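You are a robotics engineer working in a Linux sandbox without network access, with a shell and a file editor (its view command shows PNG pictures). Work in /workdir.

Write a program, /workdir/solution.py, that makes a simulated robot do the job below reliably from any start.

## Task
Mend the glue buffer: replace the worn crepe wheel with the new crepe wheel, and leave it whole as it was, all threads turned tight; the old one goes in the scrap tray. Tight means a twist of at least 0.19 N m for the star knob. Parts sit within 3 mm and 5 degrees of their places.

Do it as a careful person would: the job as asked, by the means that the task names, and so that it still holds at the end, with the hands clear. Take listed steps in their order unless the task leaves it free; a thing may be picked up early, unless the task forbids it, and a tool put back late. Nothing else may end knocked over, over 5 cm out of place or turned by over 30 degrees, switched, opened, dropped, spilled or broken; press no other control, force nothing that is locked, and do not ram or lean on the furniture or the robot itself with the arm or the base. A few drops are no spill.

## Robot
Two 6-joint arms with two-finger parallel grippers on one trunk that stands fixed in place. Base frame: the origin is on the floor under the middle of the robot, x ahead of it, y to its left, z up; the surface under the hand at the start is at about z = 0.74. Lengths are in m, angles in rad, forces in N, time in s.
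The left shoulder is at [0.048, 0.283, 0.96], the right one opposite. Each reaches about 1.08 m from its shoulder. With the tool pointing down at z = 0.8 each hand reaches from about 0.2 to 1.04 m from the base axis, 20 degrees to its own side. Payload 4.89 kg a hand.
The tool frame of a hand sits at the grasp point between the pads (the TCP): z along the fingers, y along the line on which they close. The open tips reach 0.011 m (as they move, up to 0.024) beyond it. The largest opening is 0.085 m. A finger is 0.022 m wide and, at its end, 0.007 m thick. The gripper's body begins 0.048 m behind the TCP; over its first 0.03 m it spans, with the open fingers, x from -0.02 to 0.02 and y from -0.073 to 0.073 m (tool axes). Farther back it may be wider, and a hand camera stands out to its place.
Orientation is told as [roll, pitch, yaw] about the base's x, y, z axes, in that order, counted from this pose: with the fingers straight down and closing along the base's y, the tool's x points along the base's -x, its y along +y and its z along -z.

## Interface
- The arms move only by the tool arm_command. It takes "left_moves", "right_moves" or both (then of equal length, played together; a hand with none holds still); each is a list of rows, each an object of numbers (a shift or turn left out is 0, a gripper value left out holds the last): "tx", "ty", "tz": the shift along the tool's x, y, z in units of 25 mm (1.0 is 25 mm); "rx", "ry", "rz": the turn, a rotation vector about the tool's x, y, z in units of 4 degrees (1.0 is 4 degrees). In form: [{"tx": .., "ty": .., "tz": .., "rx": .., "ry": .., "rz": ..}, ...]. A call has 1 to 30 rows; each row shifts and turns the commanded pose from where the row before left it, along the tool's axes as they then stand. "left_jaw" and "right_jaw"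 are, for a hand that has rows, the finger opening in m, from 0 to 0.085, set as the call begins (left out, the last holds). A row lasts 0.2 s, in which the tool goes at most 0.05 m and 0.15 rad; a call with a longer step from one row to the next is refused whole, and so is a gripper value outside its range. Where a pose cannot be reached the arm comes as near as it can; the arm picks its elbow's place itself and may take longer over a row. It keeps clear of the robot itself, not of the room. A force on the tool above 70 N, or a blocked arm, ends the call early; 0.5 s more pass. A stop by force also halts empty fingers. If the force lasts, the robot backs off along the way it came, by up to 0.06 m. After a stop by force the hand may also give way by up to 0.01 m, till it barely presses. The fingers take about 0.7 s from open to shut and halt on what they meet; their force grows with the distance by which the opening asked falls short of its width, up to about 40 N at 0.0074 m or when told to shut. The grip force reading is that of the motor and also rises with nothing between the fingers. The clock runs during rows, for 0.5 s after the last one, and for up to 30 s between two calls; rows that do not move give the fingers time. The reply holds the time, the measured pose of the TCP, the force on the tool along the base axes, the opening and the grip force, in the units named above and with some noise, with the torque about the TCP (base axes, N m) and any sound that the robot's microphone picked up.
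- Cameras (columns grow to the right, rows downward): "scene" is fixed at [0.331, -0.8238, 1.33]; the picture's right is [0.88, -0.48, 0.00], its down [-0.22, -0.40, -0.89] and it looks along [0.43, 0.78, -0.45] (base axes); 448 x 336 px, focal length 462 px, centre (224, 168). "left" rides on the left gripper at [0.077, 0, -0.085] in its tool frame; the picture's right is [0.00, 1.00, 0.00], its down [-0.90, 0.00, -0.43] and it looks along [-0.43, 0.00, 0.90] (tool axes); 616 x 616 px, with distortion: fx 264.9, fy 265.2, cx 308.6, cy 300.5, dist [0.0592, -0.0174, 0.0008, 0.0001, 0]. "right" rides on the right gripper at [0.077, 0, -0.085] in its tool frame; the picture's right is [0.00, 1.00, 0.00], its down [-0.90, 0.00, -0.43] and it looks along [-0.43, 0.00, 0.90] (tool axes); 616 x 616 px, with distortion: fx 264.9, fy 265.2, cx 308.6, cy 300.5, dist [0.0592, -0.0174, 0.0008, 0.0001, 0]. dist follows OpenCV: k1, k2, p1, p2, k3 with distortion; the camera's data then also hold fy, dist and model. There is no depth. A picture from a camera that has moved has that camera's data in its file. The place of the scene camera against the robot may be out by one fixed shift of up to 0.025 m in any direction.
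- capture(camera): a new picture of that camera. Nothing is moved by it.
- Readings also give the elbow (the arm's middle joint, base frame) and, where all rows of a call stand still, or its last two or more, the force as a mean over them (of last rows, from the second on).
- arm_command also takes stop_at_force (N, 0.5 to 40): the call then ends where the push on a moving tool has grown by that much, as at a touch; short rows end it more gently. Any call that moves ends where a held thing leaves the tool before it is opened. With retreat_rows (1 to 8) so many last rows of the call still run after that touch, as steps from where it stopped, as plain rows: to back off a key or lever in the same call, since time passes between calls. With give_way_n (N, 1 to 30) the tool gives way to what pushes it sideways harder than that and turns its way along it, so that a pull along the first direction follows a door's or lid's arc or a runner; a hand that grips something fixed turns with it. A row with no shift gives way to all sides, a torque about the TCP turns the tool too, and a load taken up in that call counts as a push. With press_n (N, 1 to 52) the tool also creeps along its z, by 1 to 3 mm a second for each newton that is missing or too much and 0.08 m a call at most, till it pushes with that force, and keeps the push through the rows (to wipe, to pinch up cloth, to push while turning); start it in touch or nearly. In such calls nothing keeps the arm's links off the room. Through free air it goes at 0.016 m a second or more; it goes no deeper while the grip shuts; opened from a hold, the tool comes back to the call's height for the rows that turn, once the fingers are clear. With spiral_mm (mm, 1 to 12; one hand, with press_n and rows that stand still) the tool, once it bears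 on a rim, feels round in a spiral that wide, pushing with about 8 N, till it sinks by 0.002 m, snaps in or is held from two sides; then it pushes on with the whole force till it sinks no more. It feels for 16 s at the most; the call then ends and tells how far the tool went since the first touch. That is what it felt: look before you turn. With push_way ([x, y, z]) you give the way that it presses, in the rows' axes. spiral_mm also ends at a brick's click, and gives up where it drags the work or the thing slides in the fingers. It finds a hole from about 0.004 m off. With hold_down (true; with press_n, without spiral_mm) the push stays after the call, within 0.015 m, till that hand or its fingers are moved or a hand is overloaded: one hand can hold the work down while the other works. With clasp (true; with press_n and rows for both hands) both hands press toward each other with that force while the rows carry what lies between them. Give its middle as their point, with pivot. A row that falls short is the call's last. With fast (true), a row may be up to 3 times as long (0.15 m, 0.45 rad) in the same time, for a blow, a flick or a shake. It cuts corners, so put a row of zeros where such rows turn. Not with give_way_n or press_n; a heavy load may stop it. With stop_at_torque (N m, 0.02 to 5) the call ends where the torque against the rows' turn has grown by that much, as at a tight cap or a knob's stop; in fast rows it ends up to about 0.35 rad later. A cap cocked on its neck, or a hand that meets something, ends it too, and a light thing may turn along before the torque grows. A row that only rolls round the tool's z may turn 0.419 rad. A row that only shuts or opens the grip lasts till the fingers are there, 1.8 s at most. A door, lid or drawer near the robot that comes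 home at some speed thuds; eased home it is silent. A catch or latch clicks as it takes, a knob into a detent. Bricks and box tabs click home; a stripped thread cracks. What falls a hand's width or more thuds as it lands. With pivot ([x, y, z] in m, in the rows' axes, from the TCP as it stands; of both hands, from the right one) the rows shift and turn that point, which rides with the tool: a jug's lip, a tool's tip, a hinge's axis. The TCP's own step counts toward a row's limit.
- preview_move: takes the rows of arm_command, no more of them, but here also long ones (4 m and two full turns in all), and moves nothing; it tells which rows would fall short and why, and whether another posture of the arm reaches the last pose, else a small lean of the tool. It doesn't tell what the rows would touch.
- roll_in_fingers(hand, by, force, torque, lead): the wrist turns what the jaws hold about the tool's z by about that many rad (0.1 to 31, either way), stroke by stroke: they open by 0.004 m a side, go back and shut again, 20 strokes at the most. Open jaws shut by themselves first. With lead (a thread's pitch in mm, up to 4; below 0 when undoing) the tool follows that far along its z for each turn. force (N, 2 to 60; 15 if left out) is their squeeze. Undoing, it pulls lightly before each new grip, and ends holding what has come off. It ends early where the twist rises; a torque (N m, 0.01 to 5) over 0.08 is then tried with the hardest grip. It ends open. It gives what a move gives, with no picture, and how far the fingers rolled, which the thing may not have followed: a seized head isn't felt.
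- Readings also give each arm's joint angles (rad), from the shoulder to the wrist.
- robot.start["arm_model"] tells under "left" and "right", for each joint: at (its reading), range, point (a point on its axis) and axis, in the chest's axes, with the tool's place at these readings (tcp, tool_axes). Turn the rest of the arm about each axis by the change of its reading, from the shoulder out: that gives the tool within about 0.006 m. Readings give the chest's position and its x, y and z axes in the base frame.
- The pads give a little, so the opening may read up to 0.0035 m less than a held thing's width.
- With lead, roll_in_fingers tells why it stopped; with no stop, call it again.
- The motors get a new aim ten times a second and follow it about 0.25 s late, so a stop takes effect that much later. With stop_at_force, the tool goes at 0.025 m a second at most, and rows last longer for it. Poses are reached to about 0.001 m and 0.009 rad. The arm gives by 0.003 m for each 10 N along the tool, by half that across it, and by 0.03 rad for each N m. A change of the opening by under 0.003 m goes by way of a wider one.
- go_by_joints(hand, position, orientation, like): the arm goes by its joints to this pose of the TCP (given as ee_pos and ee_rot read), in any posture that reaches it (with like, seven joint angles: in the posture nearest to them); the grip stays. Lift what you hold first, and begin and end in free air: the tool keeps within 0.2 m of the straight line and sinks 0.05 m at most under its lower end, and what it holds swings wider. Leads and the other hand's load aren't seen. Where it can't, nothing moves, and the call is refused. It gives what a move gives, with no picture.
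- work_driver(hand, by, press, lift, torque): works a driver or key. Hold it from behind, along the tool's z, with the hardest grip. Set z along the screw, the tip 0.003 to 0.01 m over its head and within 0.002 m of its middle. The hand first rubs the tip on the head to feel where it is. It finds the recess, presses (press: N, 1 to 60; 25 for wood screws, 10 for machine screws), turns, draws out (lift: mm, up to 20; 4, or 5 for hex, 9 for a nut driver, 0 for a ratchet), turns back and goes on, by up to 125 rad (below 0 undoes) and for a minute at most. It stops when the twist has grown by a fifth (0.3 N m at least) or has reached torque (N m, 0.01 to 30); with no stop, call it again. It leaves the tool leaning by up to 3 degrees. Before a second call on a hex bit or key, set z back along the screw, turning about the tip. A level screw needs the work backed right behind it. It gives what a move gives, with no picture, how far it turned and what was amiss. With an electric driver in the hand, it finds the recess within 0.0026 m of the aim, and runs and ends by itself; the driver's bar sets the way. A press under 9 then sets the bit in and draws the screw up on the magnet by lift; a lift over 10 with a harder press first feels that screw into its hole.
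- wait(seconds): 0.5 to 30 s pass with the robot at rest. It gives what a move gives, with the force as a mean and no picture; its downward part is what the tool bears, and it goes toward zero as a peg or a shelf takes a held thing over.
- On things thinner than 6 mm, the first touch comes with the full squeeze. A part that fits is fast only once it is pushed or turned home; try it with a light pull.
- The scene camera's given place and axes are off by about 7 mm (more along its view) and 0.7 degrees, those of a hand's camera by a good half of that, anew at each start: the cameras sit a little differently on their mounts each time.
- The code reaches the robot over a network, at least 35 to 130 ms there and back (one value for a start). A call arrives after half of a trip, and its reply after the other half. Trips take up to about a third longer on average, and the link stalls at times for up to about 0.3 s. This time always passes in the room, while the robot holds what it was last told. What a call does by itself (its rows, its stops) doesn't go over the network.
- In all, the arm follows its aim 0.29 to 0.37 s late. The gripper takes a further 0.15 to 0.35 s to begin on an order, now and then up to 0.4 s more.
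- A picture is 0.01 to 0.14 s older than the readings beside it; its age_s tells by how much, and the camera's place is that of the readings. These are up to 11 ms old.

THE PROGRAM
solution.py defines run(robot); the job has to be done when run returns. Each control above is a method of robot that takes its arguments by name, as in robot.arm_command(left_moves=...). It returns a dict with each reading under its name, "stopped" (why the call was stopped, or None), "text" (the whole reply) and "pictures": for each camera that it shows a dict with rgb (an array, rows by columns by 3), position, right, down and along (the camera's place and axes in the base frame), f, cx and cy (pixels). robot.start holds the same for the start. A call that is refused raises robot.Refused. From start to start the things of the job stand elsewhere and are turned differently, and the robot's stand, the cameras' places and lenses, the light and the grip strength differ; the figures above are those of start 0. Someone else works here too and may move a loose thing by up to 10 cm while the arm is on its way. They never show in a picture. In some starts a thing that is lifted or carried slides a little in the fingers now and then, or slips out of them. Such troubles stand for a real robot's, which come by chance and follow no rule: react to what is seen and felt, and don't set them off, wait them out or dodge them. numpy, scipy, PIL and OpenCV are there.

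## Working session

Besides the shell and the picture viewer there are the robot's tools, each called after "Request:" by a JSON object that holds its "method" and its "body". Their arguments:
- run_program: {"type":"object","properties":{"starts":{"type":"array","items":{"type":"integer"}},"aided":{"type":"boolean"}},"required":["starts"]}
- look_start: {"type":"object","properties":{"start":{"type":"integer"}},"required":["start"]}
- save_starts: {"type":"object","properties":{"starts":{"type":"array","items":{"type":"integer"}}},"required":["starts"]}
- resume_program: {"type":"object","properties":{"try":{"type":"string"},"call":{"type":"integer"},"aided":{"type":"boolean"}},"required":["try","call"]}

Start 0 reads:
clock: 0.0
left_ee_pos: [0.6082, 0.2372, 1.1182]
left_ee_rot: [0.0, 0.0, 0.0]
left_force: [0.6, 0.3, 0.2]
left_torque: [0.0, -0.01, 0.05]
left_gripper_width: 0.085
left_grasp_force: 0.1
left_joint angles: [0.087, 0.166, 0.0, 1.452, 1.62, 1.571, 0.087]
left_elbow: [0.1312, 0.4082, 1.3774]
right_ee_pos: [0.5342, -0.2724, 1.1338]
right_ee_rot: [0.0, 0.0, 0.0]
right_force: [1.7, -0.1, 0.5]
right_torque: [0.01, 0.02, -0.02]
right_gripper_width: 0.0851
right_grasp_force: 0.0
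right_joint angles: [0.03, -0.031, 0.0, 1.627, 1.593, 1.571, 0.03]
right_elbow: [0.0485, -0.4121, 1.385]
chest position: [-0.0001, -0.0, 0.9598]
chest axes: [[1.0, -0.0002, 0.0], [0.0002, 1.0, 0.0], [0.0, 0.0, 1.0]]
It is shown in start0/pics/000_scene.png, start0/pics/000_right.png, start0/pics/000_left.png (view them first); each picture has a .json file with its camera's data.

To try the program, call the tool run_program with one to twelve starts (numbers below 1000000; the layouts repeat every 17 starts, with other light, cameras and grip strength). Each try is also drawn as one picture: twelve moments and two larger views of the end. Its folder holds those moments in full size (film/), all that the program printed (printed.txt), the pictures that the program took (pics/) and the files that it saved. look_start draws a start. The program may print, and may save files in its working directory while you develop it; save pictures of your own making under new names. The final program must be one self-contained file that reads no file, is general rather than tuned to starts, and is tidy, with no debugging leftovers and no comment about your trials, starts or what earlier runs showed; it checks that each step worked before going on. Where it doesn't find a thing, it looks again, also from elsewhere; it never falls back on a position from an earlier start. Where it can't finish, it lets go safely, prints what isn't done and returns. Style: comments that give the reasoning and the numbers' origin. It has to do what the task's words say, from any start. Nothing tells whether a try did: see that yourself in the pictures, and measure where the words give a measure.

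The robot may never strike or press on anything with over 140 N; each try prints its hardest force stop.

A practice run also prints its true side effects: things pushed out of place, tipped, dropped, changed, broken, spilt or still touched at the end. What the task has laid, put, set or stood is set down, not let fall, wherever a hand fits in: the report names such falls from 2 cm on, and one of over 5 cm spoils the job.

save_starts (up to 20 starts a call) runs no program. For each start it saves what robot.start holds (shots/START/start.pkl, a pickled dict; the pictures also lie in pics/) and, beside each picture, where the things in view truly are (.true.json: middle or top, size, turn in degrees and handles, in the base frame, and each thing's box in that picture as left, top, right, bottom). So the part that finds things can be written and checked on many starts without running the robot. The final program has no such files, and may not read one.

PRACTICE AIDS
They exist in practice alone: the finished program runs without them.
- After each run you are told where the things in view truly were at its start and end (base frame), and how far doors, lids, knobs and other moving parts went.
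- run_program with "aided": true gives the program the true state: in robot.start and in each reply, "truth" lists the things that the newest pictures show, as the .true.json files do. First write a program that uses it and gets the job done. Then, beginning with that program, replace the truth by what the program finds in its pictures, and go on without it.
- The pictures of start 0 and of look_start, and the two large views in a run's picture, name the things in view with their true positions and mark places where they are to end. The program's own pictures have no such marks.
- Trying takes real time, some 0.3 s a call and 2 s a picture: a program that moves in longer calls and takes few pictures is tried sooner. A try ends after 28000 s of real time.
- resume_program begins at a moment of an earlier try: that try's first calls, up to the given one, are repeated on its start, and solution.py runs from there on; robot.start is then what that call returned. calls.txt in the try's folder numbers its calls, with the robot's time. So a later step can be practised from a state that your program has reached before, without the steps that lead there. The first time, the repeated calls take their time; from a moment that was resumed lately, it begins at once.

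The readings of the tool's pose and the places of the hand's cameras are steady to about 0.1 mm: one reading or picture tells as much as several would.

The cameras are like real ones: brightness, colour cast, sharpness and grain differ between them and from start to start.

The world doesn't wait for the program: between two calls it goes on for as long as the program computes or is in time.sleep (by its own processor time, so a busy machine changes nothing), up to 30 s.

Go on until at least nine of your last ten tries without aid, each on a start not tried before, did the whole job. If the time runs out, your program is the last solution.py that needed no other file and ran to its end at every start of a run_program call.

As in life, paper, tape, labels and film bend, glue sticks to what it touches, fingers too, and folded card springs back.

```bash
cd /workdir; ls -laR . | head -50; for f in start0/pics/*.json; do echo $f; cat $f; echo; done
```

```text
.:
total 16
drwxr-xr-x  4 agent agent 4096 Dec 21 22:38 .
drwxr-xr-x 22 root  root  4096 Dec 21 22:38 ..
drwxr-xr-x  2 agent agent 4096 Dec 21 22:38 pics
drwxr-xr-x  3 agent agent 4096 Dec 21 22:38 start0

./pics:
total 8
drwxr-xr-x 2 agent agent 4096 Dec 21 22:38 .
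drwxr-xr-x 4 agent agent 4096 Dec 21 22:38 ..

./start0:
total 12
drwxr-xr-x 3 agent agent 4096 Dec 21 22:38 .
drwxr-xr-x 4 agent agent 4096 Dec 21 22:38 ..
drwxr-xr-x 2 agent agent 4096 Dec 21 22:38 pics

./start0/pics:
total 1016
drwxr-xr-x 2 agent agent   4096 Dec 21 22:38 .
drwxr-xr-x 3 agent agent   4096 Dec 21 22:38 ..
-rw-r--r-- 1 agent agent    274 Jan  1  1970 000_left.json
-rw-r--r-- 1 agent agent 401380 Jan  1  1970 000_left.png
-rw-r--r-- 1 agent agent    275 Jan  1  1970 000_right.json
-rw-r--r-- 1 agent agent 408059 Jan  1  1970 000_right.png
-rw-r--r-- 1 agent agent    195 Jan  1  1970 000_scene.json
-rw-r--r-- 1 agent agent 208800 Jan  1  1970 000_scene.png
start0/pics/000_left.json
{"position": [0.5304, 0.2379, 1.2035], "right": [-0.0006, 1.0, -0.0016], "down": [0.9027, 0.0012, 0.4303], "along": [0.4303, -0.0013, -0.9027], "f": 264.9, "cx": 308.6, "cy": 300.5, "fy": 265.2, "dist": [0.0592, -0.0174, 0.0008, 0.0001, 0], "model": "radial", "age_s": 0.12}
start0/pics/000_right.json
{"position": [0.456, -0.2717, 1.2185], "right": [-0.0002, 1.0, -0.0014], "down": [0.9026, 0.0008, 0.4305], "along": [0.4305, -0.0011, -0.9026], "f": 264.9, "cx": 308.6, "cy": 300.5, "fy": 265.2, "dist": [0.0592, -0.0174, 0.0008, 0.0001, 0], "model": "radial", "age_s": 0.128}
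start0/pics/000_scene.json
{"position": [0.331, -0.8238, 1.33], "right": [0.8751, -0.484, 0.0], "down": [-0.2199, -0.3976, -0.8908], "along": [0.4312, 0.7795, -0.4543], "f": 461.6, "cx": 224.0, "cy": 168.0, "age_s": 0.103}
```

View /workdir/start0/pics/000_scene.png

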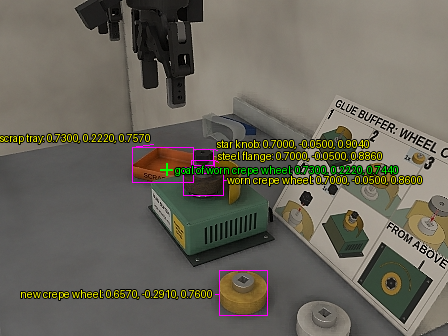

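View /workdir/start0/pics/000_right.png

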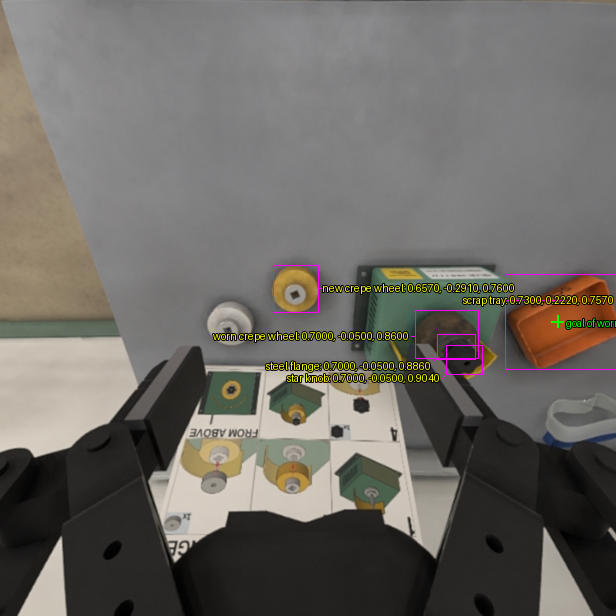

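View /workdir/start0/pics/000_left.png

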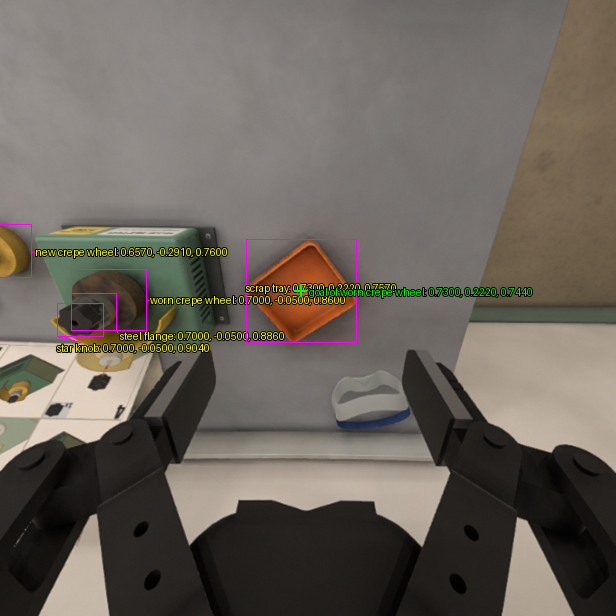

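Request:
{"method": "save_starts", "body": {"starts": [0,1,2,3,4,5,6,7,8,9,10,11,12,13,14,15,16]}}

```text
shots/0: start.pkl, pics/000_scene.true.json, pics/000_right.true.json, pics/000_left.true.json
shots/1: start.pkl, pics/000_scene.true.json, pics/000_right.true.json, pics/000_left.true.json
shots/2: start.pkl, pics/000_scene.true.json, pics/000_right.true.json, pics/000_left.true.json
shots/3: start.pkl, pics/000_scene.true.json, pics/000_right.true.json, pics/000_left.true.json
shots/4: start.pkl, pics/000_scene.true.json, pics/000_right.true.json, pics/000_left.true.json
shots/5: start.pkl, pics/000_scene.true.json, pics/000_right.true.json, pics/000_left.true.json
shots/6: start.pkl, pics/000_scene.true.json, pics/000_right.true.json, pics/000_left.true.json
shots/7: start.pkl, pics/000_scene.true.json, pics/000_right.true.json, pics/000_left.true.json
shots/8: start.pkl, pics/000_scene.true.json, pics/000_right.true.json, pics/000_left.true.json
shots/9: start.pkl, pics/000_scene.true.json, pics/000_right.true.json, pics/000_left.true.json
shots/10: start.pkl, pics/000_scene.true.json, pics/000_right.true.json, pics/000_left.true.json
shots/11: start.pkl, pics/000_scene.true.json, pics/000_right.true.json, pics/000_left.true.json
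shots/12: start.pkl, pics/000_scene.true.json, pics/000_right.true.json, pics/000_left.true.json
shots/13: start.pkl, pics/000_scene.true.json, pics/000_right.true.json, pics/000_left.true.json
shots/14: start.pkl, pics/000_scene.true.json, pics/000_right.true.json, pics/000_left.true.json
shots/15: start.pkl, pics/000_scene.true.json, pics/000_right.true.json, pics/000_left.true.json
shots/16: start.pkl, pics/000_scene.true.json, pics/000_right.true.json, pics/000_left.true.json
```

```bash
cd /workdir; ls -R shots | head -40; cat shots/0/pics/*.true.json; nproc; free -g; python3 -c "import cv2, scipy, numpy, sys; print(cv2.__version__, scipy.__version__, numpy.__version__, sys.version)"; pip list 2>/dev/null
```

```text
shots:
0
1
10
11
12
13
14
15
16
2
3
4
5
6
7
8
9

shots/0:
pics
start.pkl

shots/0/pics:
000_left.json
000_left.png
000_left.true.json
000_right.json
000_right.png
000_right.true.json
000_scene.json
000_scene.png
000_scene.true.json

shots/1:
pics
start.pkl

shots/1/pics:
000_left.json
{"time_s": 0.0, "things": [{"name": "new crepe wheel", "centre": [0.657, -0.291, 0.76], "size": [0.084, 0.084, 0.04], "yaw": -157.0, "tilt": 0, "foot_top_z": [0.74, 0.78], "box": [-12, 224, 31, 277]}, {"name": "steel flange", "centre": [0.7, -0.05, 0.886], "size": [0.048, 0.048, 0.012], "yaw": -90.0, "tilt": 0, "foot_top_z": [0.88, 0.892], "box": [71, 293, 116, 330]}, {"name": "star knob", "centre": [0.7, -0.05, 0.904], "size": [0.038, 0.038, 0.024], "yaw": -90.0, "tilt": 0, "foot_top_z": [0.892, 0.916], "box": [57, 303, 103, 336]}, {"name": "worn crepe wheel", "centre": [0.7, -0.05, 0.86], "size": [0.084, 0.084, 0.04], "yaw": -90.0, "tilt": 0, "foot_top_z": [0.84, 0.88], "box": [71, 269, 146, 330]}, {"name": "scrap tray", "top": [0.73, 0.222, 0.744], "size": [0.136, 0.126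], "yaw": -53.0}, {"name": "scrap tray", "centre": [0.73, 0.222, 0.757], "size": [0.15, 0.14, 0.035], "yaw": -53.0, "tilt": 0, "foot_top_z": [0.74, 0.775], "box": [246, 239, 356, 342]}]}{"time_s": 0.0, "things": [{"name": "new crepe wheel", "centre": [0.657, -0.291, 0.76], "size": [0.084, 0.084, 0.04], "yaw": -157.0, "tilt": 0, "foot_top_z": [0.74, 0.78], "box": [273, 265, 318, 312]}, {"name": "steel flange", "centre": [0.7, -0.05, 0.886], "size": [0.048, 0.048, 0.012], "yaw": -90.0, "tilt": 0, "foot_top_z": [0.88, 0.892], "box": [437, 334, 475, 359]}, {"name": "star knob", "centre": [0.7, -0.05, 0.904], "size": [0.038, 0.038, 0.024], "yaw": -90.0, "tilt": 0, "foot_top_z": [0.892, 0.916], "box": [446, 345, 482, 374]}, {"name": "worn crepe wheel", "centre": [0.7, -0.05, 0.86], "size": [0.084, 0.084, 0.04], "yaw": -90.0, "tilt": 0, "foot_top_z": [0.84, 0.88], "box": [415, 310, 478, 358]}, {"name": "scrap tray", "top": [0.73, 0.222, 0.744], "size": [0.136, 0.126], "yaw": -53.0}, {"name": "scrap tray", "centre": [0.73, 0.222, 0.757], "size": [0.15, 0.14, 0.035], "yaw": -53.0, "tilt": 0, "foot_top_z": [0.74, 0.775], "box": [505, 274, 621, 369]}]}{"time_s": 0.0, "things": [{"name": "new crepe wheel", "centre": [0.657, -0.291, 0.76], "size": [0.084, 0.084, 0.04], "yaw": -157.0, "tilt": 0, "foot_top_z": [0.74, 0.78], "box": [219, 270, 267, 315]}, {"name": "steel flange", "centre": [0.7, -0.05, 0.886], "size": [0.048, 0.048, 0.012], "yaw": -90.0, "tilt": 0, "foot_top_z": [0.88, 0.892], "box": [191, 160, 214, 173]}, {"name": "star knob", "centre": [0.7, -0.05, 0.904], "size": [0.038, 0.038, 0.024], "yaw": -90.0, "tilt": 0, "foot_top_z": [0.892, 0.916], "box": [193, 149, 213, 165]}, {"name": "worn crepe wheel", "centre": [0.7, -0.05, 0.86], "size": [0.084, 0.084, 0.04], "yaw": -90.0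, "tilt": 0, "foot_top_z": [0.84, 0.88], "box": [183, 167, 223, 195]}, {"name": "scrap tray", "top": [0.73, 0.222, 0.744], "size": [0.136, 0.126], "yaw": -53.0}, {"name": "scrap tray", "centre": [0.73, 0.222, 0.757], "size": [0.15, 0.14, 0.035], "yaw": -53.0, "tilt": 0, "foot_top_z": [0.74, 0.775], "box": [132, 147, 193, 182]}]}2
               total        used        free      shared  buff/cache   available
Mem:               3           0           3           0           0           3
Swap:              0           0           0
4.12.0 1.16.1 2.3.5 3.13.15 (main, Aug  5 2026, 12:25:43) [GCC 15.3.0]
```

```bash
cd /workdir; cat > tools_truth.py <<'E'
import json,pickle,glob,sys
import numpy as np
for s in range(17):
    d=pickle.load(open(f'shots/{s}/start.pkl','rb'))
    if s==0:
        for k,v in d.items():
            if k=='pictures':
                for c,p in v.items(): print(c,{a:(b if a!='rgb' else b.shape) for a,b in p.items()})
            else: print(k,v)
    th={}
    for c in ('scene','left','right'):
        for t in json.load(open(f'shots/{s}/pics/000_{c}.true.json'))['things']:
            if 'centre' in t: th[t['name']]=t
    print(s,d['left_ee_pos'],d['right_ee_pos'],d['left_ee_rot'],d['pictures']['scene']['position'])
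    for n,t in sorted(th.items()): print('    ',n,t['centre'],t['size'],t['yaw'],t['foot_top_z'])
E
python3 tools_truth.py
```

```text
stopped None
text clock: 0.0
left_ee_pos: [0.6082, 0.2372, 1.1182]
left_ee_rot: [0.0, 0.0, 0.0]
left_force: [0.6, 0.3, 0.2]
left_torque: [0.0, -0.01, 0.05]
left_gripper_width: 0.085
left_grasp_force: 0.1
left_joint angles: [0.087, 0.166, 0.0, 1.452, 1.62, 1.571, 0.087]
left_elbow: [0.1312, 0.4082, 1.3774]
right_ee_pos: [0.5342, -0.2724, 1.1338]
right_ee_rot: [0.0, 0.0, 0.0]
right_force: [1.7, -0.1, 0.5]
right_torque: [0.01, 0.02, -0.02]
right_gripper_width: 0.0851
right_grasp_force: 0.0
right_joint angles: [0.03, -0.031, 0.0, 1.627, 1.593, 1.571, 0.03]
right_elbow: [0.0485, -0.4121, 1.385]
chest position: [-0.0001, -0.0, 0.9598]
chest axes: [[1.0, -0.0002, 0.0], [0.0002, 1.0, 0.0], [0.0, 0.0, 1.0]]
clock 0.0
left_ee_pos [0.6082, 0.2372, 1.1182]
left_ee_rot [0.0, 0.0, 0.0]
left_force [0.6, 0.3, 0.2]
left_torque [0.0, -0.01, 0.05]
left_gripper_width 0.085
left_grasp_force 0.1
left_joint angles [0.087, 0.166, 0.0, 1.452, 1.62, 1.571, 0.087]
left_elbow [0.1312, 0.4082, 1.3774]
right_ee_pos [0.5342, -0.2724, 1.1338]
right_ee_rot [0.0, 0.0, 0.0]
right_force [1.7, -0.1, 0.5]
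right_torque [0.01, 0.02, -0.02]
right_gripper_width 0.0851
right_grasp_force 0.0
right_joint angles [0.03, -0.031, 0.0, 1.627, 1.593, 1.571, 0.03]
right_elbow [0.0485, -0.4121, 1.385]
chest position [-0.0001, -0.0, 0.9598]
chest axes [[1.0, -0.0002, 0.0], [0.0002, 1.0, 0.0], [0.0, 0.0, 1.0]]
scene {'position': array([ 0.331 , -0.8238,  1.33  ]), 'right': array([ 0.8751, -0.484 ,  0.    ]), 'down': array([-0.2199, -0.3976, -0.8908]), 'along': array([ 0.4312,  0.7795, -0.4543]), 'f': 461.6, 'cx': 224.0, 'cy': 168.0, 'age_s': 0.103, 'rgb': (336, 448, 3)}
right {'position': array([ 0.456 , -0.2717,  1.2185]), 'right': array([-2.0e-04,  1.0e+00, -1.4e-03]), 'down': array([9.026e-01, 8.000e-04, 4.305e-01]), 'along': array([ 0.4305, -0.0011, -0.9026]), 'f': 264.9, 'cx': 308.6, 'cy': 300.5, 'fy': 265.2, 'dist': array([ 0.0592, -0.0174,  0.0008,  0.0001,  0.    ]), 'model': 'radial', 'age_s': 0.128, 'rgb': (616, 616, 3)}
left {'position': array([0.5304, 0.2379, 1.2035]), 'right': array([-6.0e-04,  1.0e+00, -1.6e-03]), 'down': array([0.9027, 0.0012, 0.4303]), 'along': array([ 0.4303, -0.0013, -0.9027]), 'f': 264.9, 'cx': 308.6, 'cy': 300.5, 'fy': 265.2, 'dist': array([ 0.0592, -0.0174,  0.0008,  0.0001,  0.    ]), 'model': 'radial', 'age_s': 0.12, 'rgb': (616, 616, 3)}
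arm_model {'left': {'at': [0.08727, 0.16633, 0.0, 1.45264, 1.61949, 1.57045, 0.08727], 'range': [[-2.96706, 2.96706], [-1.65806, 1.95477], [0.0, 0.0], [0.03491, 2.86234], [-1.15192, 4.76475], [-2.96706, 2.96706], [-3.05433, 3.05433]], 'point': [[0.06, 0.42, 0.0], [0.048, 0.2825, 0.0], [0.048, 0.2825, 0.0], [0.1295, 0.4069, 0.4191], [0.5196, 0.3728, 0.4002], [0.5085, 0.2463, 0.4002], [0.6081, 0.2375, 0.3002]], 'axis': [[0.0, 0.0, -1.0], [0.0871, 0.9962, 0.0], [0.0, 0.0, 0.0], [0.0871, 0.9962, 0.0], [-0.0871, -0.9962, 0.0], [0.9962, -0.0871, 0.0003], [-0.0003, 0.0003, 1.0]], 'slides': [False, False, False, False, False, False, False], 'tcp': [0.6082, 0.2375, 0.1582], 'tool_axes': [[-1.0, 0.0, -0.0003], [0.0, 1.0, -0.0003], [0.0003, -0.0003, -1.0]]}, 'right': {'at': [0.0288, -0.03176, 0.0, 1.62577, 1.59401, 1.5708, 0.02897], 'range': [[-2.96706, 2.96706], [-1.65806, 1.95477], [0.0, 0.0], [0.03491, 2.86234], [-1.15192, 4.76475], [-2.96706, 2.96706], [-3.05433, 3.05433]], 'point': [[0.06, -0.42, 0.0], [0.056, -0.2821, 0.0], [0.056, -0.2821, 0.0], [0.0463, -0.4134, 0.4248], [0.4381, -0.4021, 0.4156], [0.4344, -0.2752, 0.4156], [0.5344, -0.2723, 0.3156]], 'axis': [[0.0, 0.0, 1.0], [-0.0288, 0.9996, 0.0], [0.0, 0.0, 0.0], [-0.0288, 0.9996, 0.0], [0.0288, -0.9996, 0.0], [-0.9996, -0.0288, 0.0001], [-0.0001, 0.0, -1.0]], 'slides': [False, False, False, False, False, False, False], 'tcp': [0.5344, -0.2723, 0.1736], 'tool_axes': [[-1.0, 0.0002, 0.0001], [0.0002, 1.0, 0.0], [-0.0001, 0.0, -1.0]]}}
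0 [0.6082, 0.2372, 1.1182] [0.5342, -0.2724, 1.1338] [0.0, 0.0, 0.0] [ 0.331  -0.8238  1.33  ]
     new crepe wheel [0.657, -0.291, 0.76] [0.084, 0.084, 0.04] -157.0 [0.74, 0.78]
     scrap tray [0.73, 0.222, 0.757] [0.15, 0.14, 0.035] -53.0 [0.74, 0.775]
     star knob [0.7, -0.05, 0.904] [0.038, 0.038, 0.024] -90.0 [0.892, 0.916]
     steel flange [0.7, -0.05, 0.886] [0.048, 0.048, 0.012] -90.0 [0.88, 0.892]
     worn crepe wheel [0.7, -0.05, 0.86] [0.084, 0.084, 0.04] -90.0 [0.84, 0.88]
1 [0.4663, 0.0876, 1.1779] [0.5068, -0.3517, 1.1865] [0.0, 0.0, 0.0] [-0.0092  0.5599  1.1384]
     new crepe wheel [0.666, -0.344, 0.76] [0.084, 0.084, 0.04] 88.0 [0.74, 0.78]
     star knob [0.65, -0.1, 0.904] [0.038, 0.038, 0.024] -90.0 [0.892, 0.916]
     steel flange [0.65, -0.1, 0.886] [0.048, 0.048, 0.012] -90.0 [0.88, 0.892]
     worn crepe wheel [0.65, -0.1, 0.86] [0.084, 0.084, 0.04] -90.0 [0.84, 0.88]
2 [0.5337, 0.1711, 1.1373] [0.5344, -0.1689, 1.0931] [0.0, 0.0, 0.0] [ 0.0782 -1.0276  1.2121]
     new crepe wheel [0.69, -0.248, 0.76] [0.084, 0.084, 0.04] 147.0 [0.74, 0.78]
     star knob [0.8, 0.0, 0.904] [0.038, 0.038, 0.024] -90.0 [0.892, 0.916]
     steel flange [0.8, 0.0, 0.886] [0.048, 0.048, 0.012] -90.0 [0.88, 0.892]
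     worn crepe wheel [0.8, 0.0, 0.86] [0.084, 0.084, 0.04] -90.0 [0.84, 0.88]
3 [0.5191, 0.2119, 1.1384] [0.4962, -0.2602, 1.1043] [0.0, 0.0, 0.0] [-0.1723 -1.3251  1.5683]
     new crepe wheel [0.811, -0.264, 0.76] [0.084, 0.084, 0.04] 118.0 [0.74, 0.78]
     scrap tray [0.72, 0.293, 0.757] [0.15, 0.14, 0.035] -58.0 [0.74, 0.775]
     star knob [0.75, -0.05, 0.904] [0.038, 0.038, 0.024] -90.0 [0.892, 0.916]
     steel flange [0.75, -0.05, 0.886] [0.048, 0.048, 0.012] -90.0 [0.88, 0.892]
     worn crepe wheel [0.75, -0.05, 0.86] [0.084, 0.084, 0.04] -90.0 [0.84, 0.88]
4 [0.5403, 0.1491, 1.1532] [0.641, -0.4127, 1.1332] [0.0, 0.0, 0.0] [0.2215 1.0006 1.2576]
     new crepe wheel [0.807, -0.305, 0.76] [0.084, 0.084, 0.04] -174.0 [0.74, 0.78]
     star knob [0.85, -0.1, 0.904] [0.038, 0.038, 0.024] -90.0 [0.892, 0.916]
     steel flange [0.85, -0.1, 0.886] [0.048, 0.048, 0.012] -90.0 [0.88, 0.892]
     worn crepe wheel [0.85, -0.1, 0.86] [0.084, 0.084, 0.04] -90.0 [0.84, 0.88]
5 [0.5137, 0.2246, 1.1338] [0.5904, -0.1658, 1.0965] [0.0, 0.0, 0.0] [ 0.1709 -1.0386  1.4291]
     new crepe wheel [0.677, -0.198, 0.76] [0.084, 0.084, 0.04] -59.0 [0.74, 0.78]
     star knob [0.8, 0.0, 0.904] [0.038, 0.038, 0.024] -90.0 [0.892, 0.916]
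     steel flange [0.8, 0.0, 0.886] [0.048, 0.048, 0.012] -90.0 [0.88, 0.892]
     worn crepe wheel [0.8, 0.0, 0.86] [0.084, 0.084, 0.04] -90.0 [0.84, 0.88]
6 [0.4858, 0.2795, 1.1863] [0.4542, -0.1373, 1.1963] [0.0, 0.0, 0.0] [ 0.6712 -0.8879  1.1144]
     new crepe wheel [0.504, -0.08, 0.76] [0.084, 0.084, 0.04] -32.0 [0.74, 0.78]
     star knob [0.75, 0.0, 0.904] [0.038, 0.038, 0.024] -90.0 [0.892, 0.916]
     steel flange [0.75, 0.0, 0.886] [0.048, 0.048, 0.012] -90.0 [0.88, 0.892]
     worn crepe wheel [0.75, 0.0, 0.86] [0.084, 0.084, 0.04] -90.0 [0.84, 0.88]
7 [0.5203, 0.2087, 1.1617] [0.5176, -0.2149, 1.1305] [0.0, 0.0, 0.0] [ 0.4315 -0.9695  1.1328]
     new crepe wheel [0.738, -0.228, 0.76] [0.084, 0.084, 0.04] -85.0 [0.74, 0.78]
     star knob [0.75, -0.05, 0.904] [0.038, 0.038, 0.024] -90.0 [0.892, 0.916]
     steel flange [0.75, -0.05, 0.886] [0.048, 0.048, 0.012] -90.0 [0.88, 0.892]
     worn crepe wheel [0.75, -0.05, 0.86] [0.084, 0.084, 0.04] -90.0 [0.84, 0.88]
8 [0.6186, 0.3128, 1.1038] [0.5037, -0.246, 1.1824] [0.0, 0.0, 0.0] [ 0.1589 -1.1083  1.1806]
     new crepe wheel [0.793, -0.207, 0.76] [0.084, 0.084, 0.04] 41.0 [0.74, 0.78]
     star knob [0.8, 0.0, 0.904] [0.038, 0.038, 0.024] -90.0 [0.892, 0.916]
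     steel flange [0.8, 0.0, 0.886] [0.048, 0.048, 0.012] -90.0 [0.88, 0.892]
     worn crepe wheel [0.8, 0.0, 0.86] [0.084, 0.084, 0.04] -90.0 [0.84, 0.88]
9 [0.5344, 0.1694, 1.1334] [0.6167, -0.3916, 1.158] [0.0, 0.0, 0.0] [ 0.0239 -1.2745  1.2408]
     new crepe wheel [0.59, -0.425, 0.76] [0.084, 0.084, 0.04] -89.0 [0.74, 0.78]
     star knob [0.75, -0.15, 0.904] [0.038, 0.038, 0.024] -90.0 [0.892, 0.916]
     steel flange [0.75, -0.15, 0.886] [0.048, 0.048, 0.012] -90.0 [0.88, 0.892]
     worn crepe wheel [0.75, -0.15, 0.86] [0.084, 0.084, 0.04] -90.0 [0.84, 0.88]
10 [0.4942, 0.2648, 1.1057] [0.5358, -0.1647, 1.1466] [0.0, 0.0, 0.0] [ 0.272  -0.7688  1.1926]
     new crepe wheel [0.821, -0.236, 0.76] [0.084, 0.084, 0.04] -59.0 [0.74, 0.78]
     star knob [0.8, 0.0, 0.904] [0.038, 0.038, 0.024] -90.0 [0.892, 0.916]
     steel flange [0.8, 0.0, 0.886] [0.048, 0.048, 0.012] -90.0 [0.88, 0.892]
     worn crepe wheel [0.8, 0.0, 0.86] [0.084, 0.084, 0.04] -90.0 [0.84, 0.88]
11 [0.468, 0.076, 1.1805] [0.5255, -0.3021, 1.1471] [0.0, 0.0, 0.0] [ 0.0917 -1.6893  1.5481]
     new crepe wheel [0.51, -0.43, 0.76] [0.084, 0.084, 0.04] 61.0 [0.74, 0.78]
     star knob [0.7, -0.1, 0.904] [0.038, 0.038, 0.024] -90.0 [0.892, 0.916]
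     steel flange [0.7, -0.1, 0.886] [0.048, 0.048, 0.012] -90.0 [0.88, 0.892]
     worn crepe wheel [0.7, -0.1, 0.86] [0.084, 0.084, 0.04] -90.0 [0.84, 0.88]
12 [0.5239, 0.1997, 1.1339] [0.5602, -0.2451, 1.1795] [0.0, 0.0, 0.0] [ 0.1505 -0.6554  1.3019]
     new crepe wheel [0.845, -0.323, 0.76] [0.084, 0.084, 0.04] 34.0 [0.74, 0.78]
     star knob [0.8, -0.1, 0.904] [0.038, 0.038, 0.024] -90.0 [0.892, 0.916]
     steel flange [0.8, -0.1, 0.886] [0.048, 0.048, 0.012] -90.0 [0.88, 0.892]
     worn crepe wheel [0.8, -0.1, 0.86] [0.084, 0.084, 0.04] -90.0 [0.84, 0.88]
13 [0.4912, 0.2699, 1.156] [0.5227, -0.2027, 1.1966] [0.0, 0.0, 0.0] [ 0.2857 -0.8007  1.18  ]
     new crepe wheel [0.773, -0.197, 0.76] [0.084, 0.084, 0.04] -130.0 [0.74, 0.78]
     star knob [0.8, 0.0, 0.904] [0.038, 0.038, 0.024] -90.0 [0.892, 0.916]
     steel flange [0.8, 0.0, 0.886] [0.048, 0.048, 0.012] -90.0 [0.88, 0.892]
     worn crepe wheel [0.8, 0.0, 0.86] [0.084, 0.084, 0.04] -90.0 [0.84, 0.88]
14 [0.5461, 0.1273, 1.1049] [0.5485, -0.3696, 1.1153] [0.0, 0.0, 0.0] [ 0.2098 -1.1824  1.4094]
     new crepe wheel [0.733, -0.388, 0.76] [0.084, 0.084, 0.04] 113.0 [0.74, 0.78]
     scrap tray [0.689, 0.218, 0.757] [0.15, 0.14, 0.035] -113.0 [0.74, 0.775]
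     star knob [0.75, -0.15, 0.904] [0.038, 0.038, 0.024] -90.0 [0.892, 0.916]
     steel flange [0.75, -0.15, 0.886] [0.048, 0.048, 0.012] -90.0 [0.88, 0.892]
     worn crepe wheel [0.75, -0.15, 0.86] [0.084, 0.084, 0.04] -90.0 [0.84, 0.88]
15 [0.4787, 0.2913, 1.1991] [0.5392, -0.1532, 1.1344] [0.0, 0.0, 0.0] [ 0.1764 -0.7817  1.2525]
     new crepe wheel [0.646, -0.143, 0.76] [0.084, 0.084, 0.04] 142.0 [0.74, 0.78]
     star knob [0.8, 0.0, 0.904] [0.038, 0.038, 0.024] -90.0 [0.892, 0.916]
     steel flange [0.8, 0.0, 0.886] [0.048, 0.048, 0.012] -90.0 [0.88, 0.892]
     worn crepe wheel [0.8, 0.0, 0.86] [0.084, 0.084, 0.04] -90.0 [0.84, 0.88]
16 [0.5887, 0.2092, 1.1362] [0.6028, -0.2538, 1.1283] [0.0, 0.0, 0.0] [0.029  0.6214 1.3415]
     felt wheel [0.73, -0.37, 0.76] [0.084, 0.084, 0.04] -80.0 [0.74, 0.78]
     leaflet [0.928, -0.252, 0.873] [0.42, 0.193, 0.265] -95.0 [0.74, 1.005]
     new crepe wheel [0.544, -0.156, 0.76] [0.084, 0.084, 0.04] -148.0 [0.74, 0.78]
     scrap tray [0.603, 0.274, 0.757] [0.15, 0.14, 0.035] -123.0 [0.74, 0.775]
     star knob [0.7, 0.0, 0.904] [0.038, 0.038, 0.024] -90.0 [0.892, 0.916]
     steel flange [0.7, 0.0, 0.886] [0.048, 0.048, 0.012] -90.0 [0.88, 0.892]
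     worn crepe wheel [0.7, 0.0, 0.86] [0.084, 0.084, 0.04] -90.0 [0.84, 0.88]
```

```bash
cd /workdir; cat > mont.py <<'E'
import pickle,sys,numpy as np,cv2
from PIL import Image
def mont(ims,cols,labels=None):
    h=max(i.shape[0] for i in ims); w=max(i.shape[1] for i in ims)
    rows=(len(ims)+cols-1)//cols
    M=np.zeros((rows*h,cols*w,3),np.uint8)
    for k,i in enumerate(ims):
        i=np.ascontiguousarray(i).copy()
        if labels: cv2.putText(i,str(labels[k]),(5,20),0,0.6,(255,0,255),2)
        M[k//cols*h:k//cols*h+i.shape[0],k%cols*w:k%cols*w+i.shape[1]]=i
    return M
if __name__=='__main__':
    D=[pickle.load(open(f'shots/{s}/start.pkl','rb')) for s in range(17)]
    Image.fromarray(mont([d['pictures']['scene']['rgb'] for d in D],4,list(range(17)))).save('m_scene.png')
    for part,(a,b) in enumerate([(0,6),(6,12),(12,17)]):
        ims=[];lab=[]
        for s in range(a,b):
            for c in ('right','left'):
                ims.append(D[s]['pictures'][c]['rgb'][60:500]); lab.append(f'{s}{c[0]}')
        Image.fromarray(mont(ims,4,lab)).save(f'm_hand{part}.png')
E
python3 mont.py
```

```text
(no output)
```

View /workdir/m_scene.png

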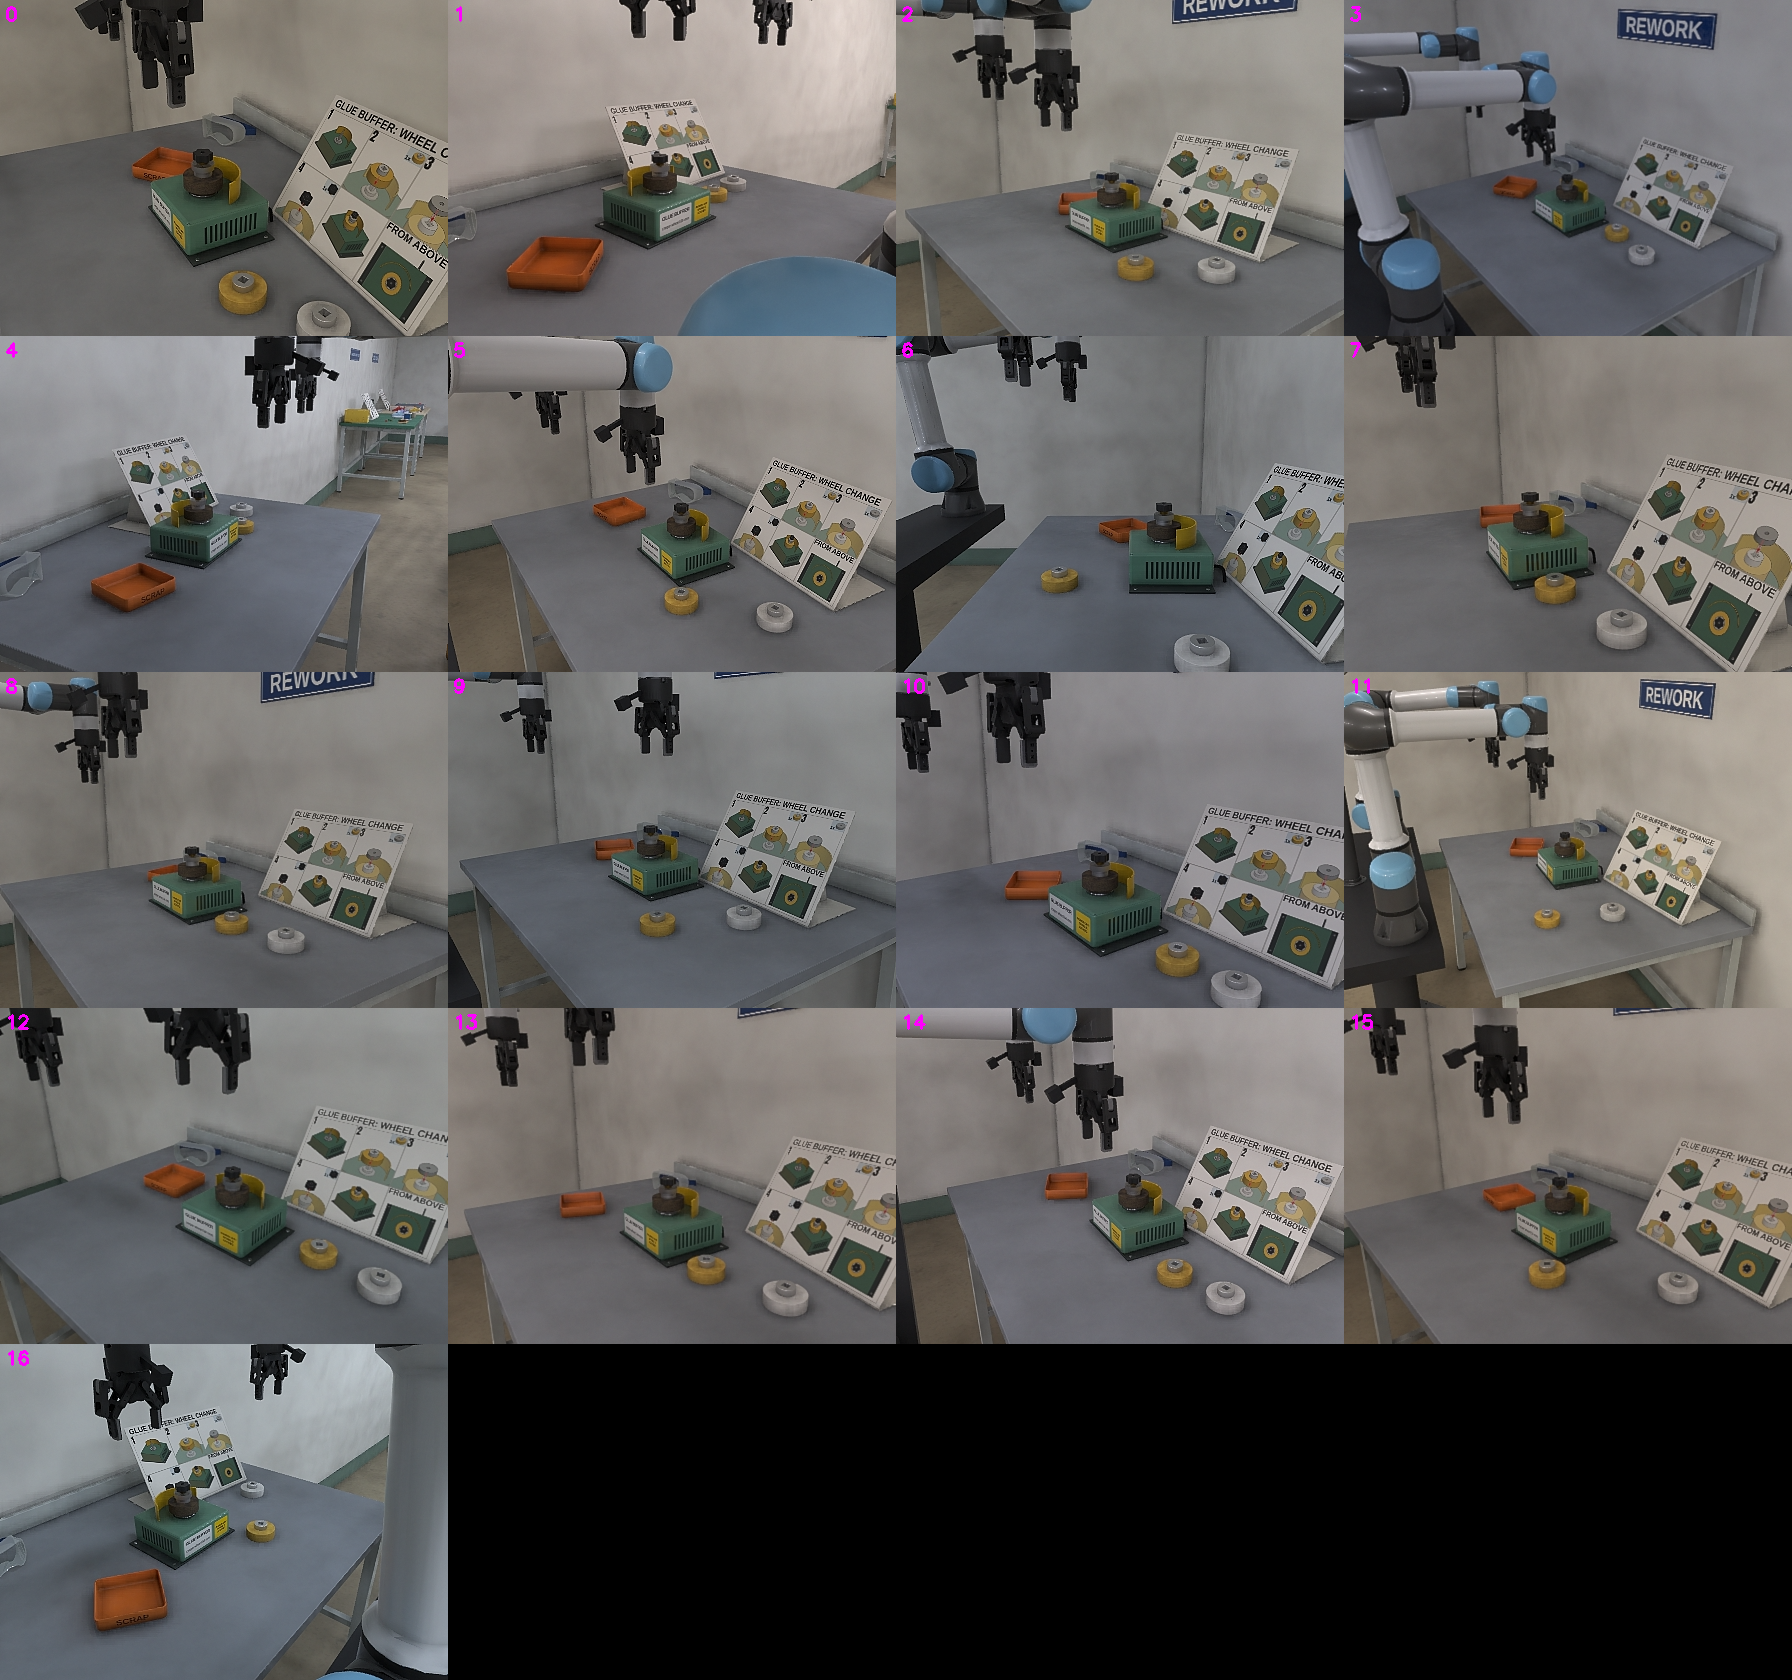

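View /workdir/m_hand0.png

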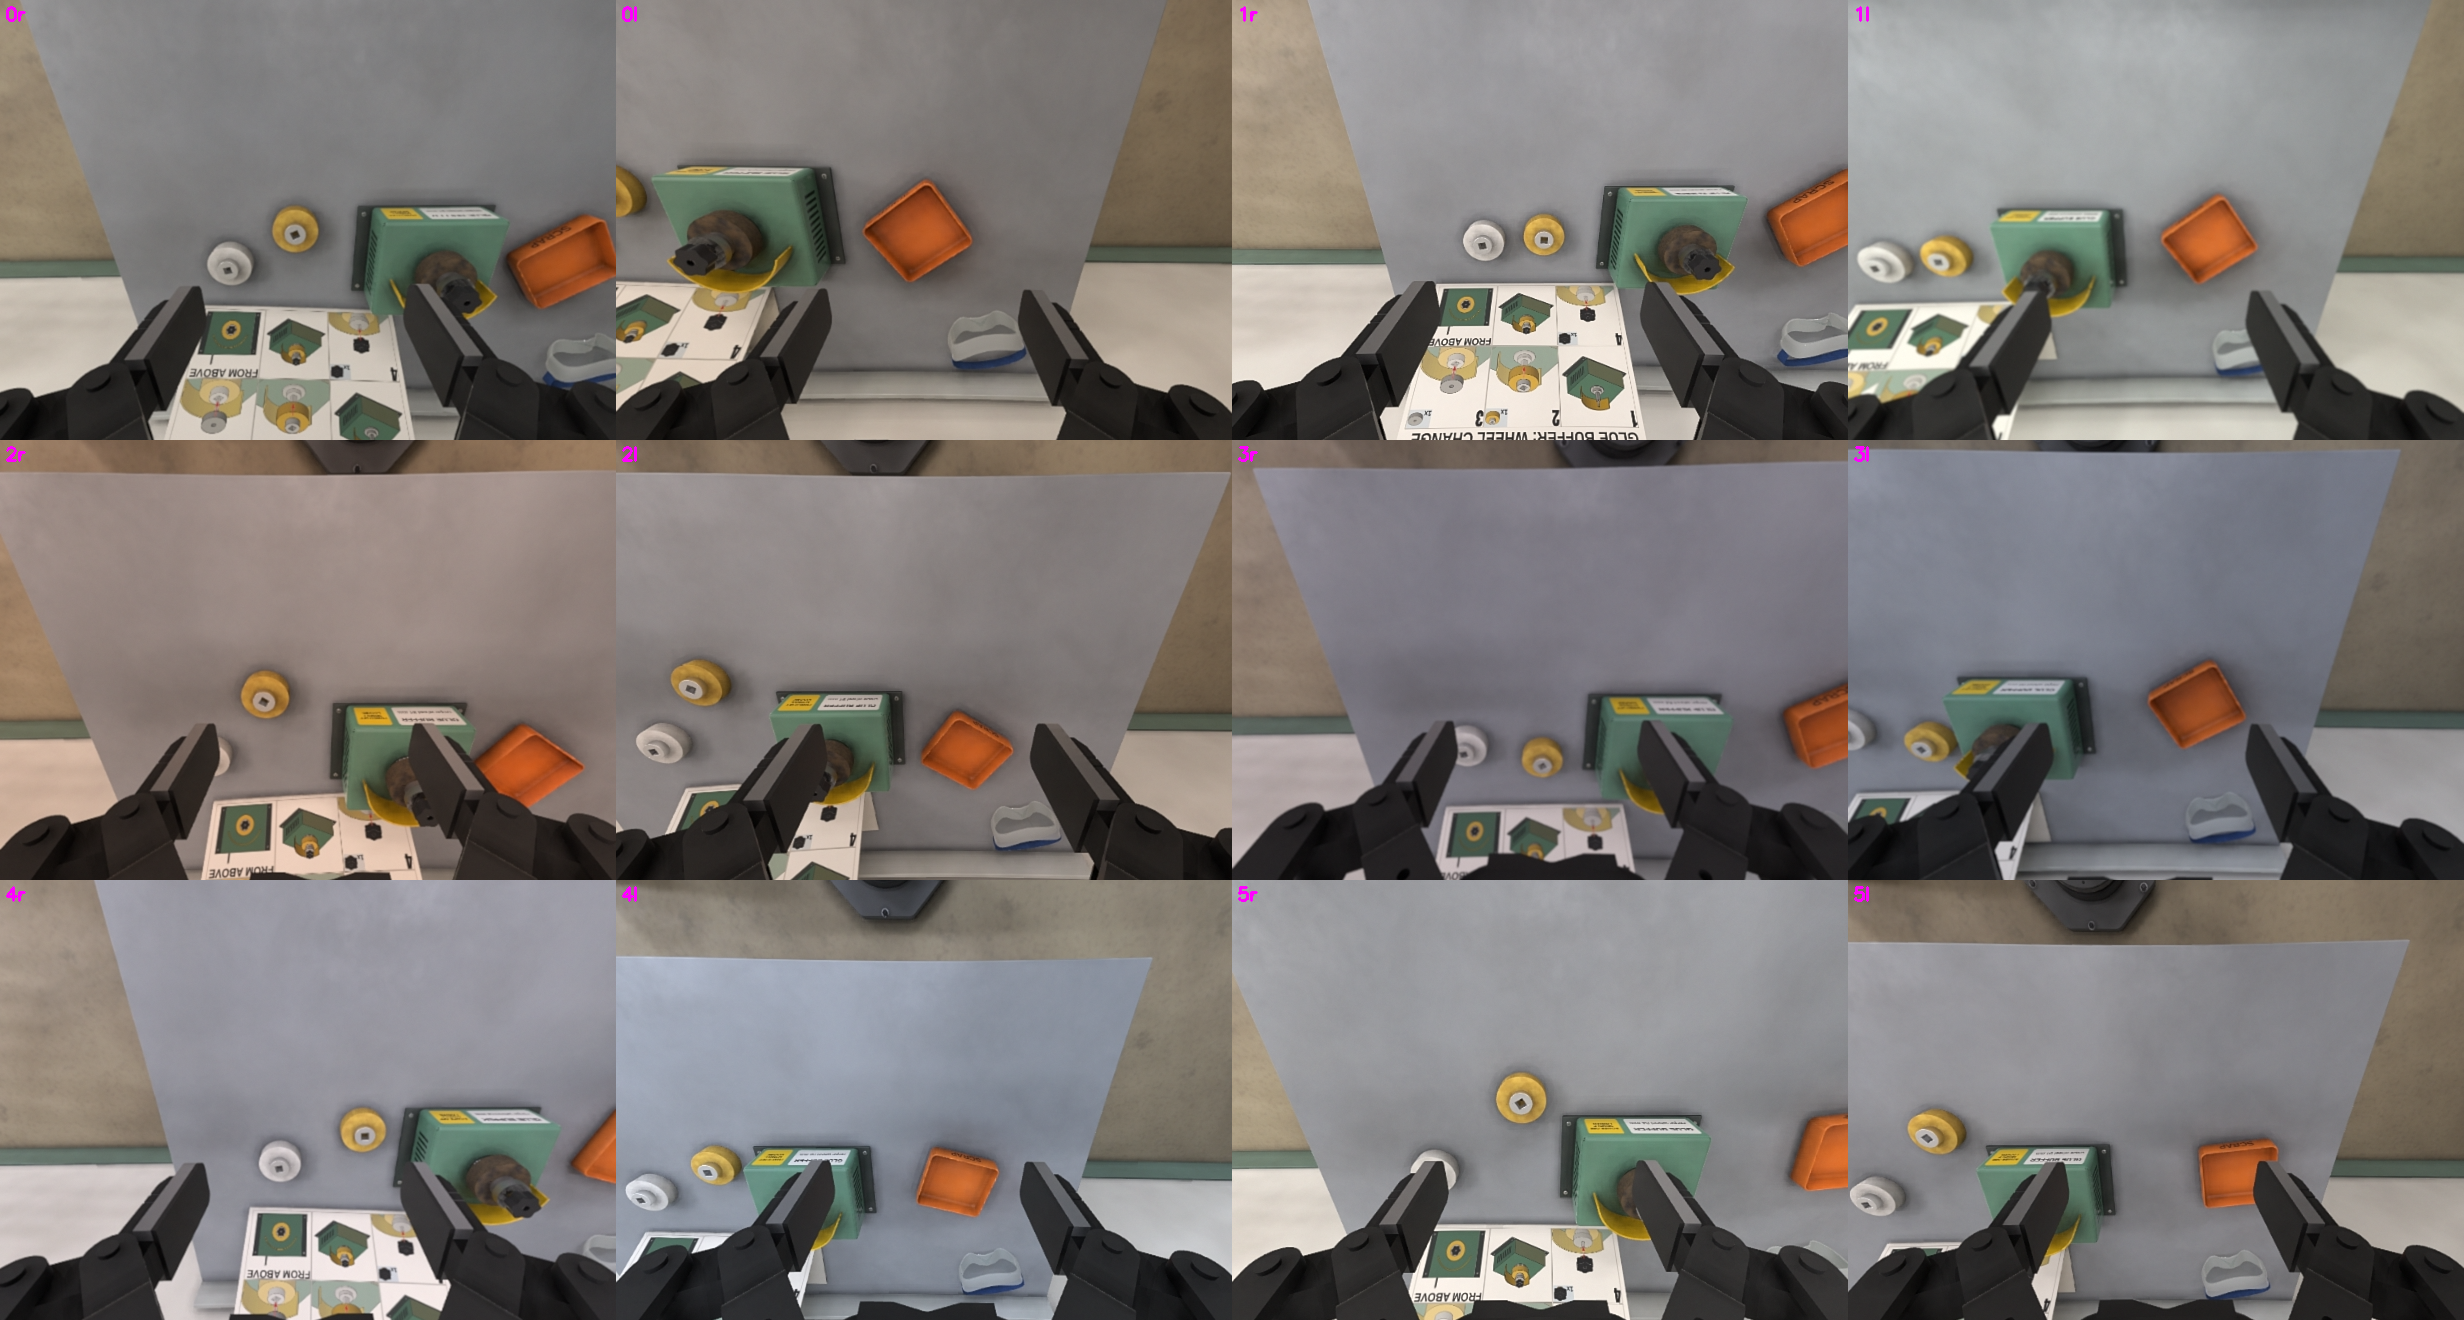

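```bash
cd /workdir; mkdir -p dev; cat > dev/lib.py <<'E'
import numpy as np, cv2, pickle
from scipy.spatial.transform import Rotation as Rot
R0=np.diag([-1.,1.,-1.])
def rpy2R(rpy): return Rot.from_euler('xyz',rpy).as_matrix()@R0
def R2rpy(R): return Rot.from_matrix(R@R0.T).as_euler('xyz')
def down(yaw=0,pitch=0,roll=0): return Rot.from_euler('xyz',[roll,pitch,yaw]).as_matrix()@R0
class Arm:
    def __init__(s,robot,side):
        s.r=robot; s.side=side; s.last=robot.start
    @property
    def p(s): return np.array(s.last[s.side+'_ee_pos'])
    @property
    def R(s): return rpy2R(s.last[s.side+'_ee_rot'])
    def rows(s,p,R,step=0.04,rstep=0.13):
        p0,Ra=s.p,s.R
        rv=Rot.from_matrix(Ra.T@R).as_rotvec()
        n=max(1,int(np.ceil(max(np.linalg.norm(p-p0)/step,np.linalg.norm(rv)/rstep))))
        out=[]
        for i in range(n):
            Ri=Ra@Rot.from_rotvec(rv*i/n).as_matrix()
            t=Ri.T@(p-p0)/n/0.025; r=np.degrees(rv/n)/4
            out.append(dict(tx=t[0],ty=t[1],tz=t[2],rx=r[0],ry=r[1],rz=r[2]))
        return [{k:float(v) for k,v in r.items()} for r in out]
    def cmd(s,rows,jaw=None,**kw):
        a={s.side+'_moves':rows}
        if jaw is not None: a[s.side+'_jaw']=jaw
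        s.last=s.r.arm_command(**a,**kw)
        return s.last
    def go(s,p,R=None,jaw=None,step=0.04,**kw):
        R=s.R if R is None else R
        rows=s.rows(np.array(p,float),R,step)
        while rows:
            s.cmd(rows[:30],jaw,**kw); rows=rows[30:]
        return s.last
    def show(s,tag=''):
        l=s.last;h=s.side
        print(tag,'t',l['clock'],'p',l[h+'_ee_pos'],'rot',l[h+'_ee_rot'],'F',l[h+'_force'],'T',l[h+'_torque'],'w',l[h+'_gripper_width'],'g',l[h+'_grasp_force'],'stop',l['stopped'])
def truth(rep,name):
    for t in rep['truth']:
        if t['name']==name and 'centre' in t: return t
E
cat > dev/explore1.py <<'E'
def run(robot):
    print(type(robot.start['truth']), robot.start['truth'])
    A=Arm(robot,'right')
    k=np.array([0.7,-0.05,0.916]); w=np.array([0.657,-0.291,0.78])
    A.go([0.62,-0.27,1.1],down(0,-1.3)); A.show(); print(A.last['text']); print(A.last.keys(), A.last['pictures'].keys())
    r=robot.capture(camera='right'); print(r['text']); print(r.keys())
    A.go([0.7,-0.26,1.05],down(0,-1.2)); A.show();robot.capture(camera='right')
    A.go([0.6,-0.2,1.08],down(0,0)); A.show()
    A.go(k+[0,0,0.10],down(0,0)); A.show();robot.capture(camera='right')
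    A.go(k+[0,0,0.03],down(0,0)); A.show();robot.capture(camera='right')
    A.go(k+[0.06,0,0.04],down(0,0)); A.show();robot.capture(camera='right')
    A.go(k+[-0.06,0,0.03],down(0,0)); A.show();robot.capture(camera='right')
    A.go(k+[-0.07,0,0.0],down(0,-0.8)); A.show();robot.capture(camera='right')
    A.go(k+[-0.07,0,0.08],down(0,0)); A.show()
    A.go(w+[0,0,0.22],down(0,0)); A.show()
    A.go(w+[0.06,0,0.05],down(0,0)); A.show();robot.capture(camera='right')
    A.go(w+[0.0,0,0.03],down(0,0)); A.show();robot.capture(camera='right')
    A.go(w+[-0.06,0,0.02],down(0,-0.6)); A.show();robot.capture(camera='right')
E
cat dev/lib.py dev/explore1.py > solution.py
```

```text
(no output)
```

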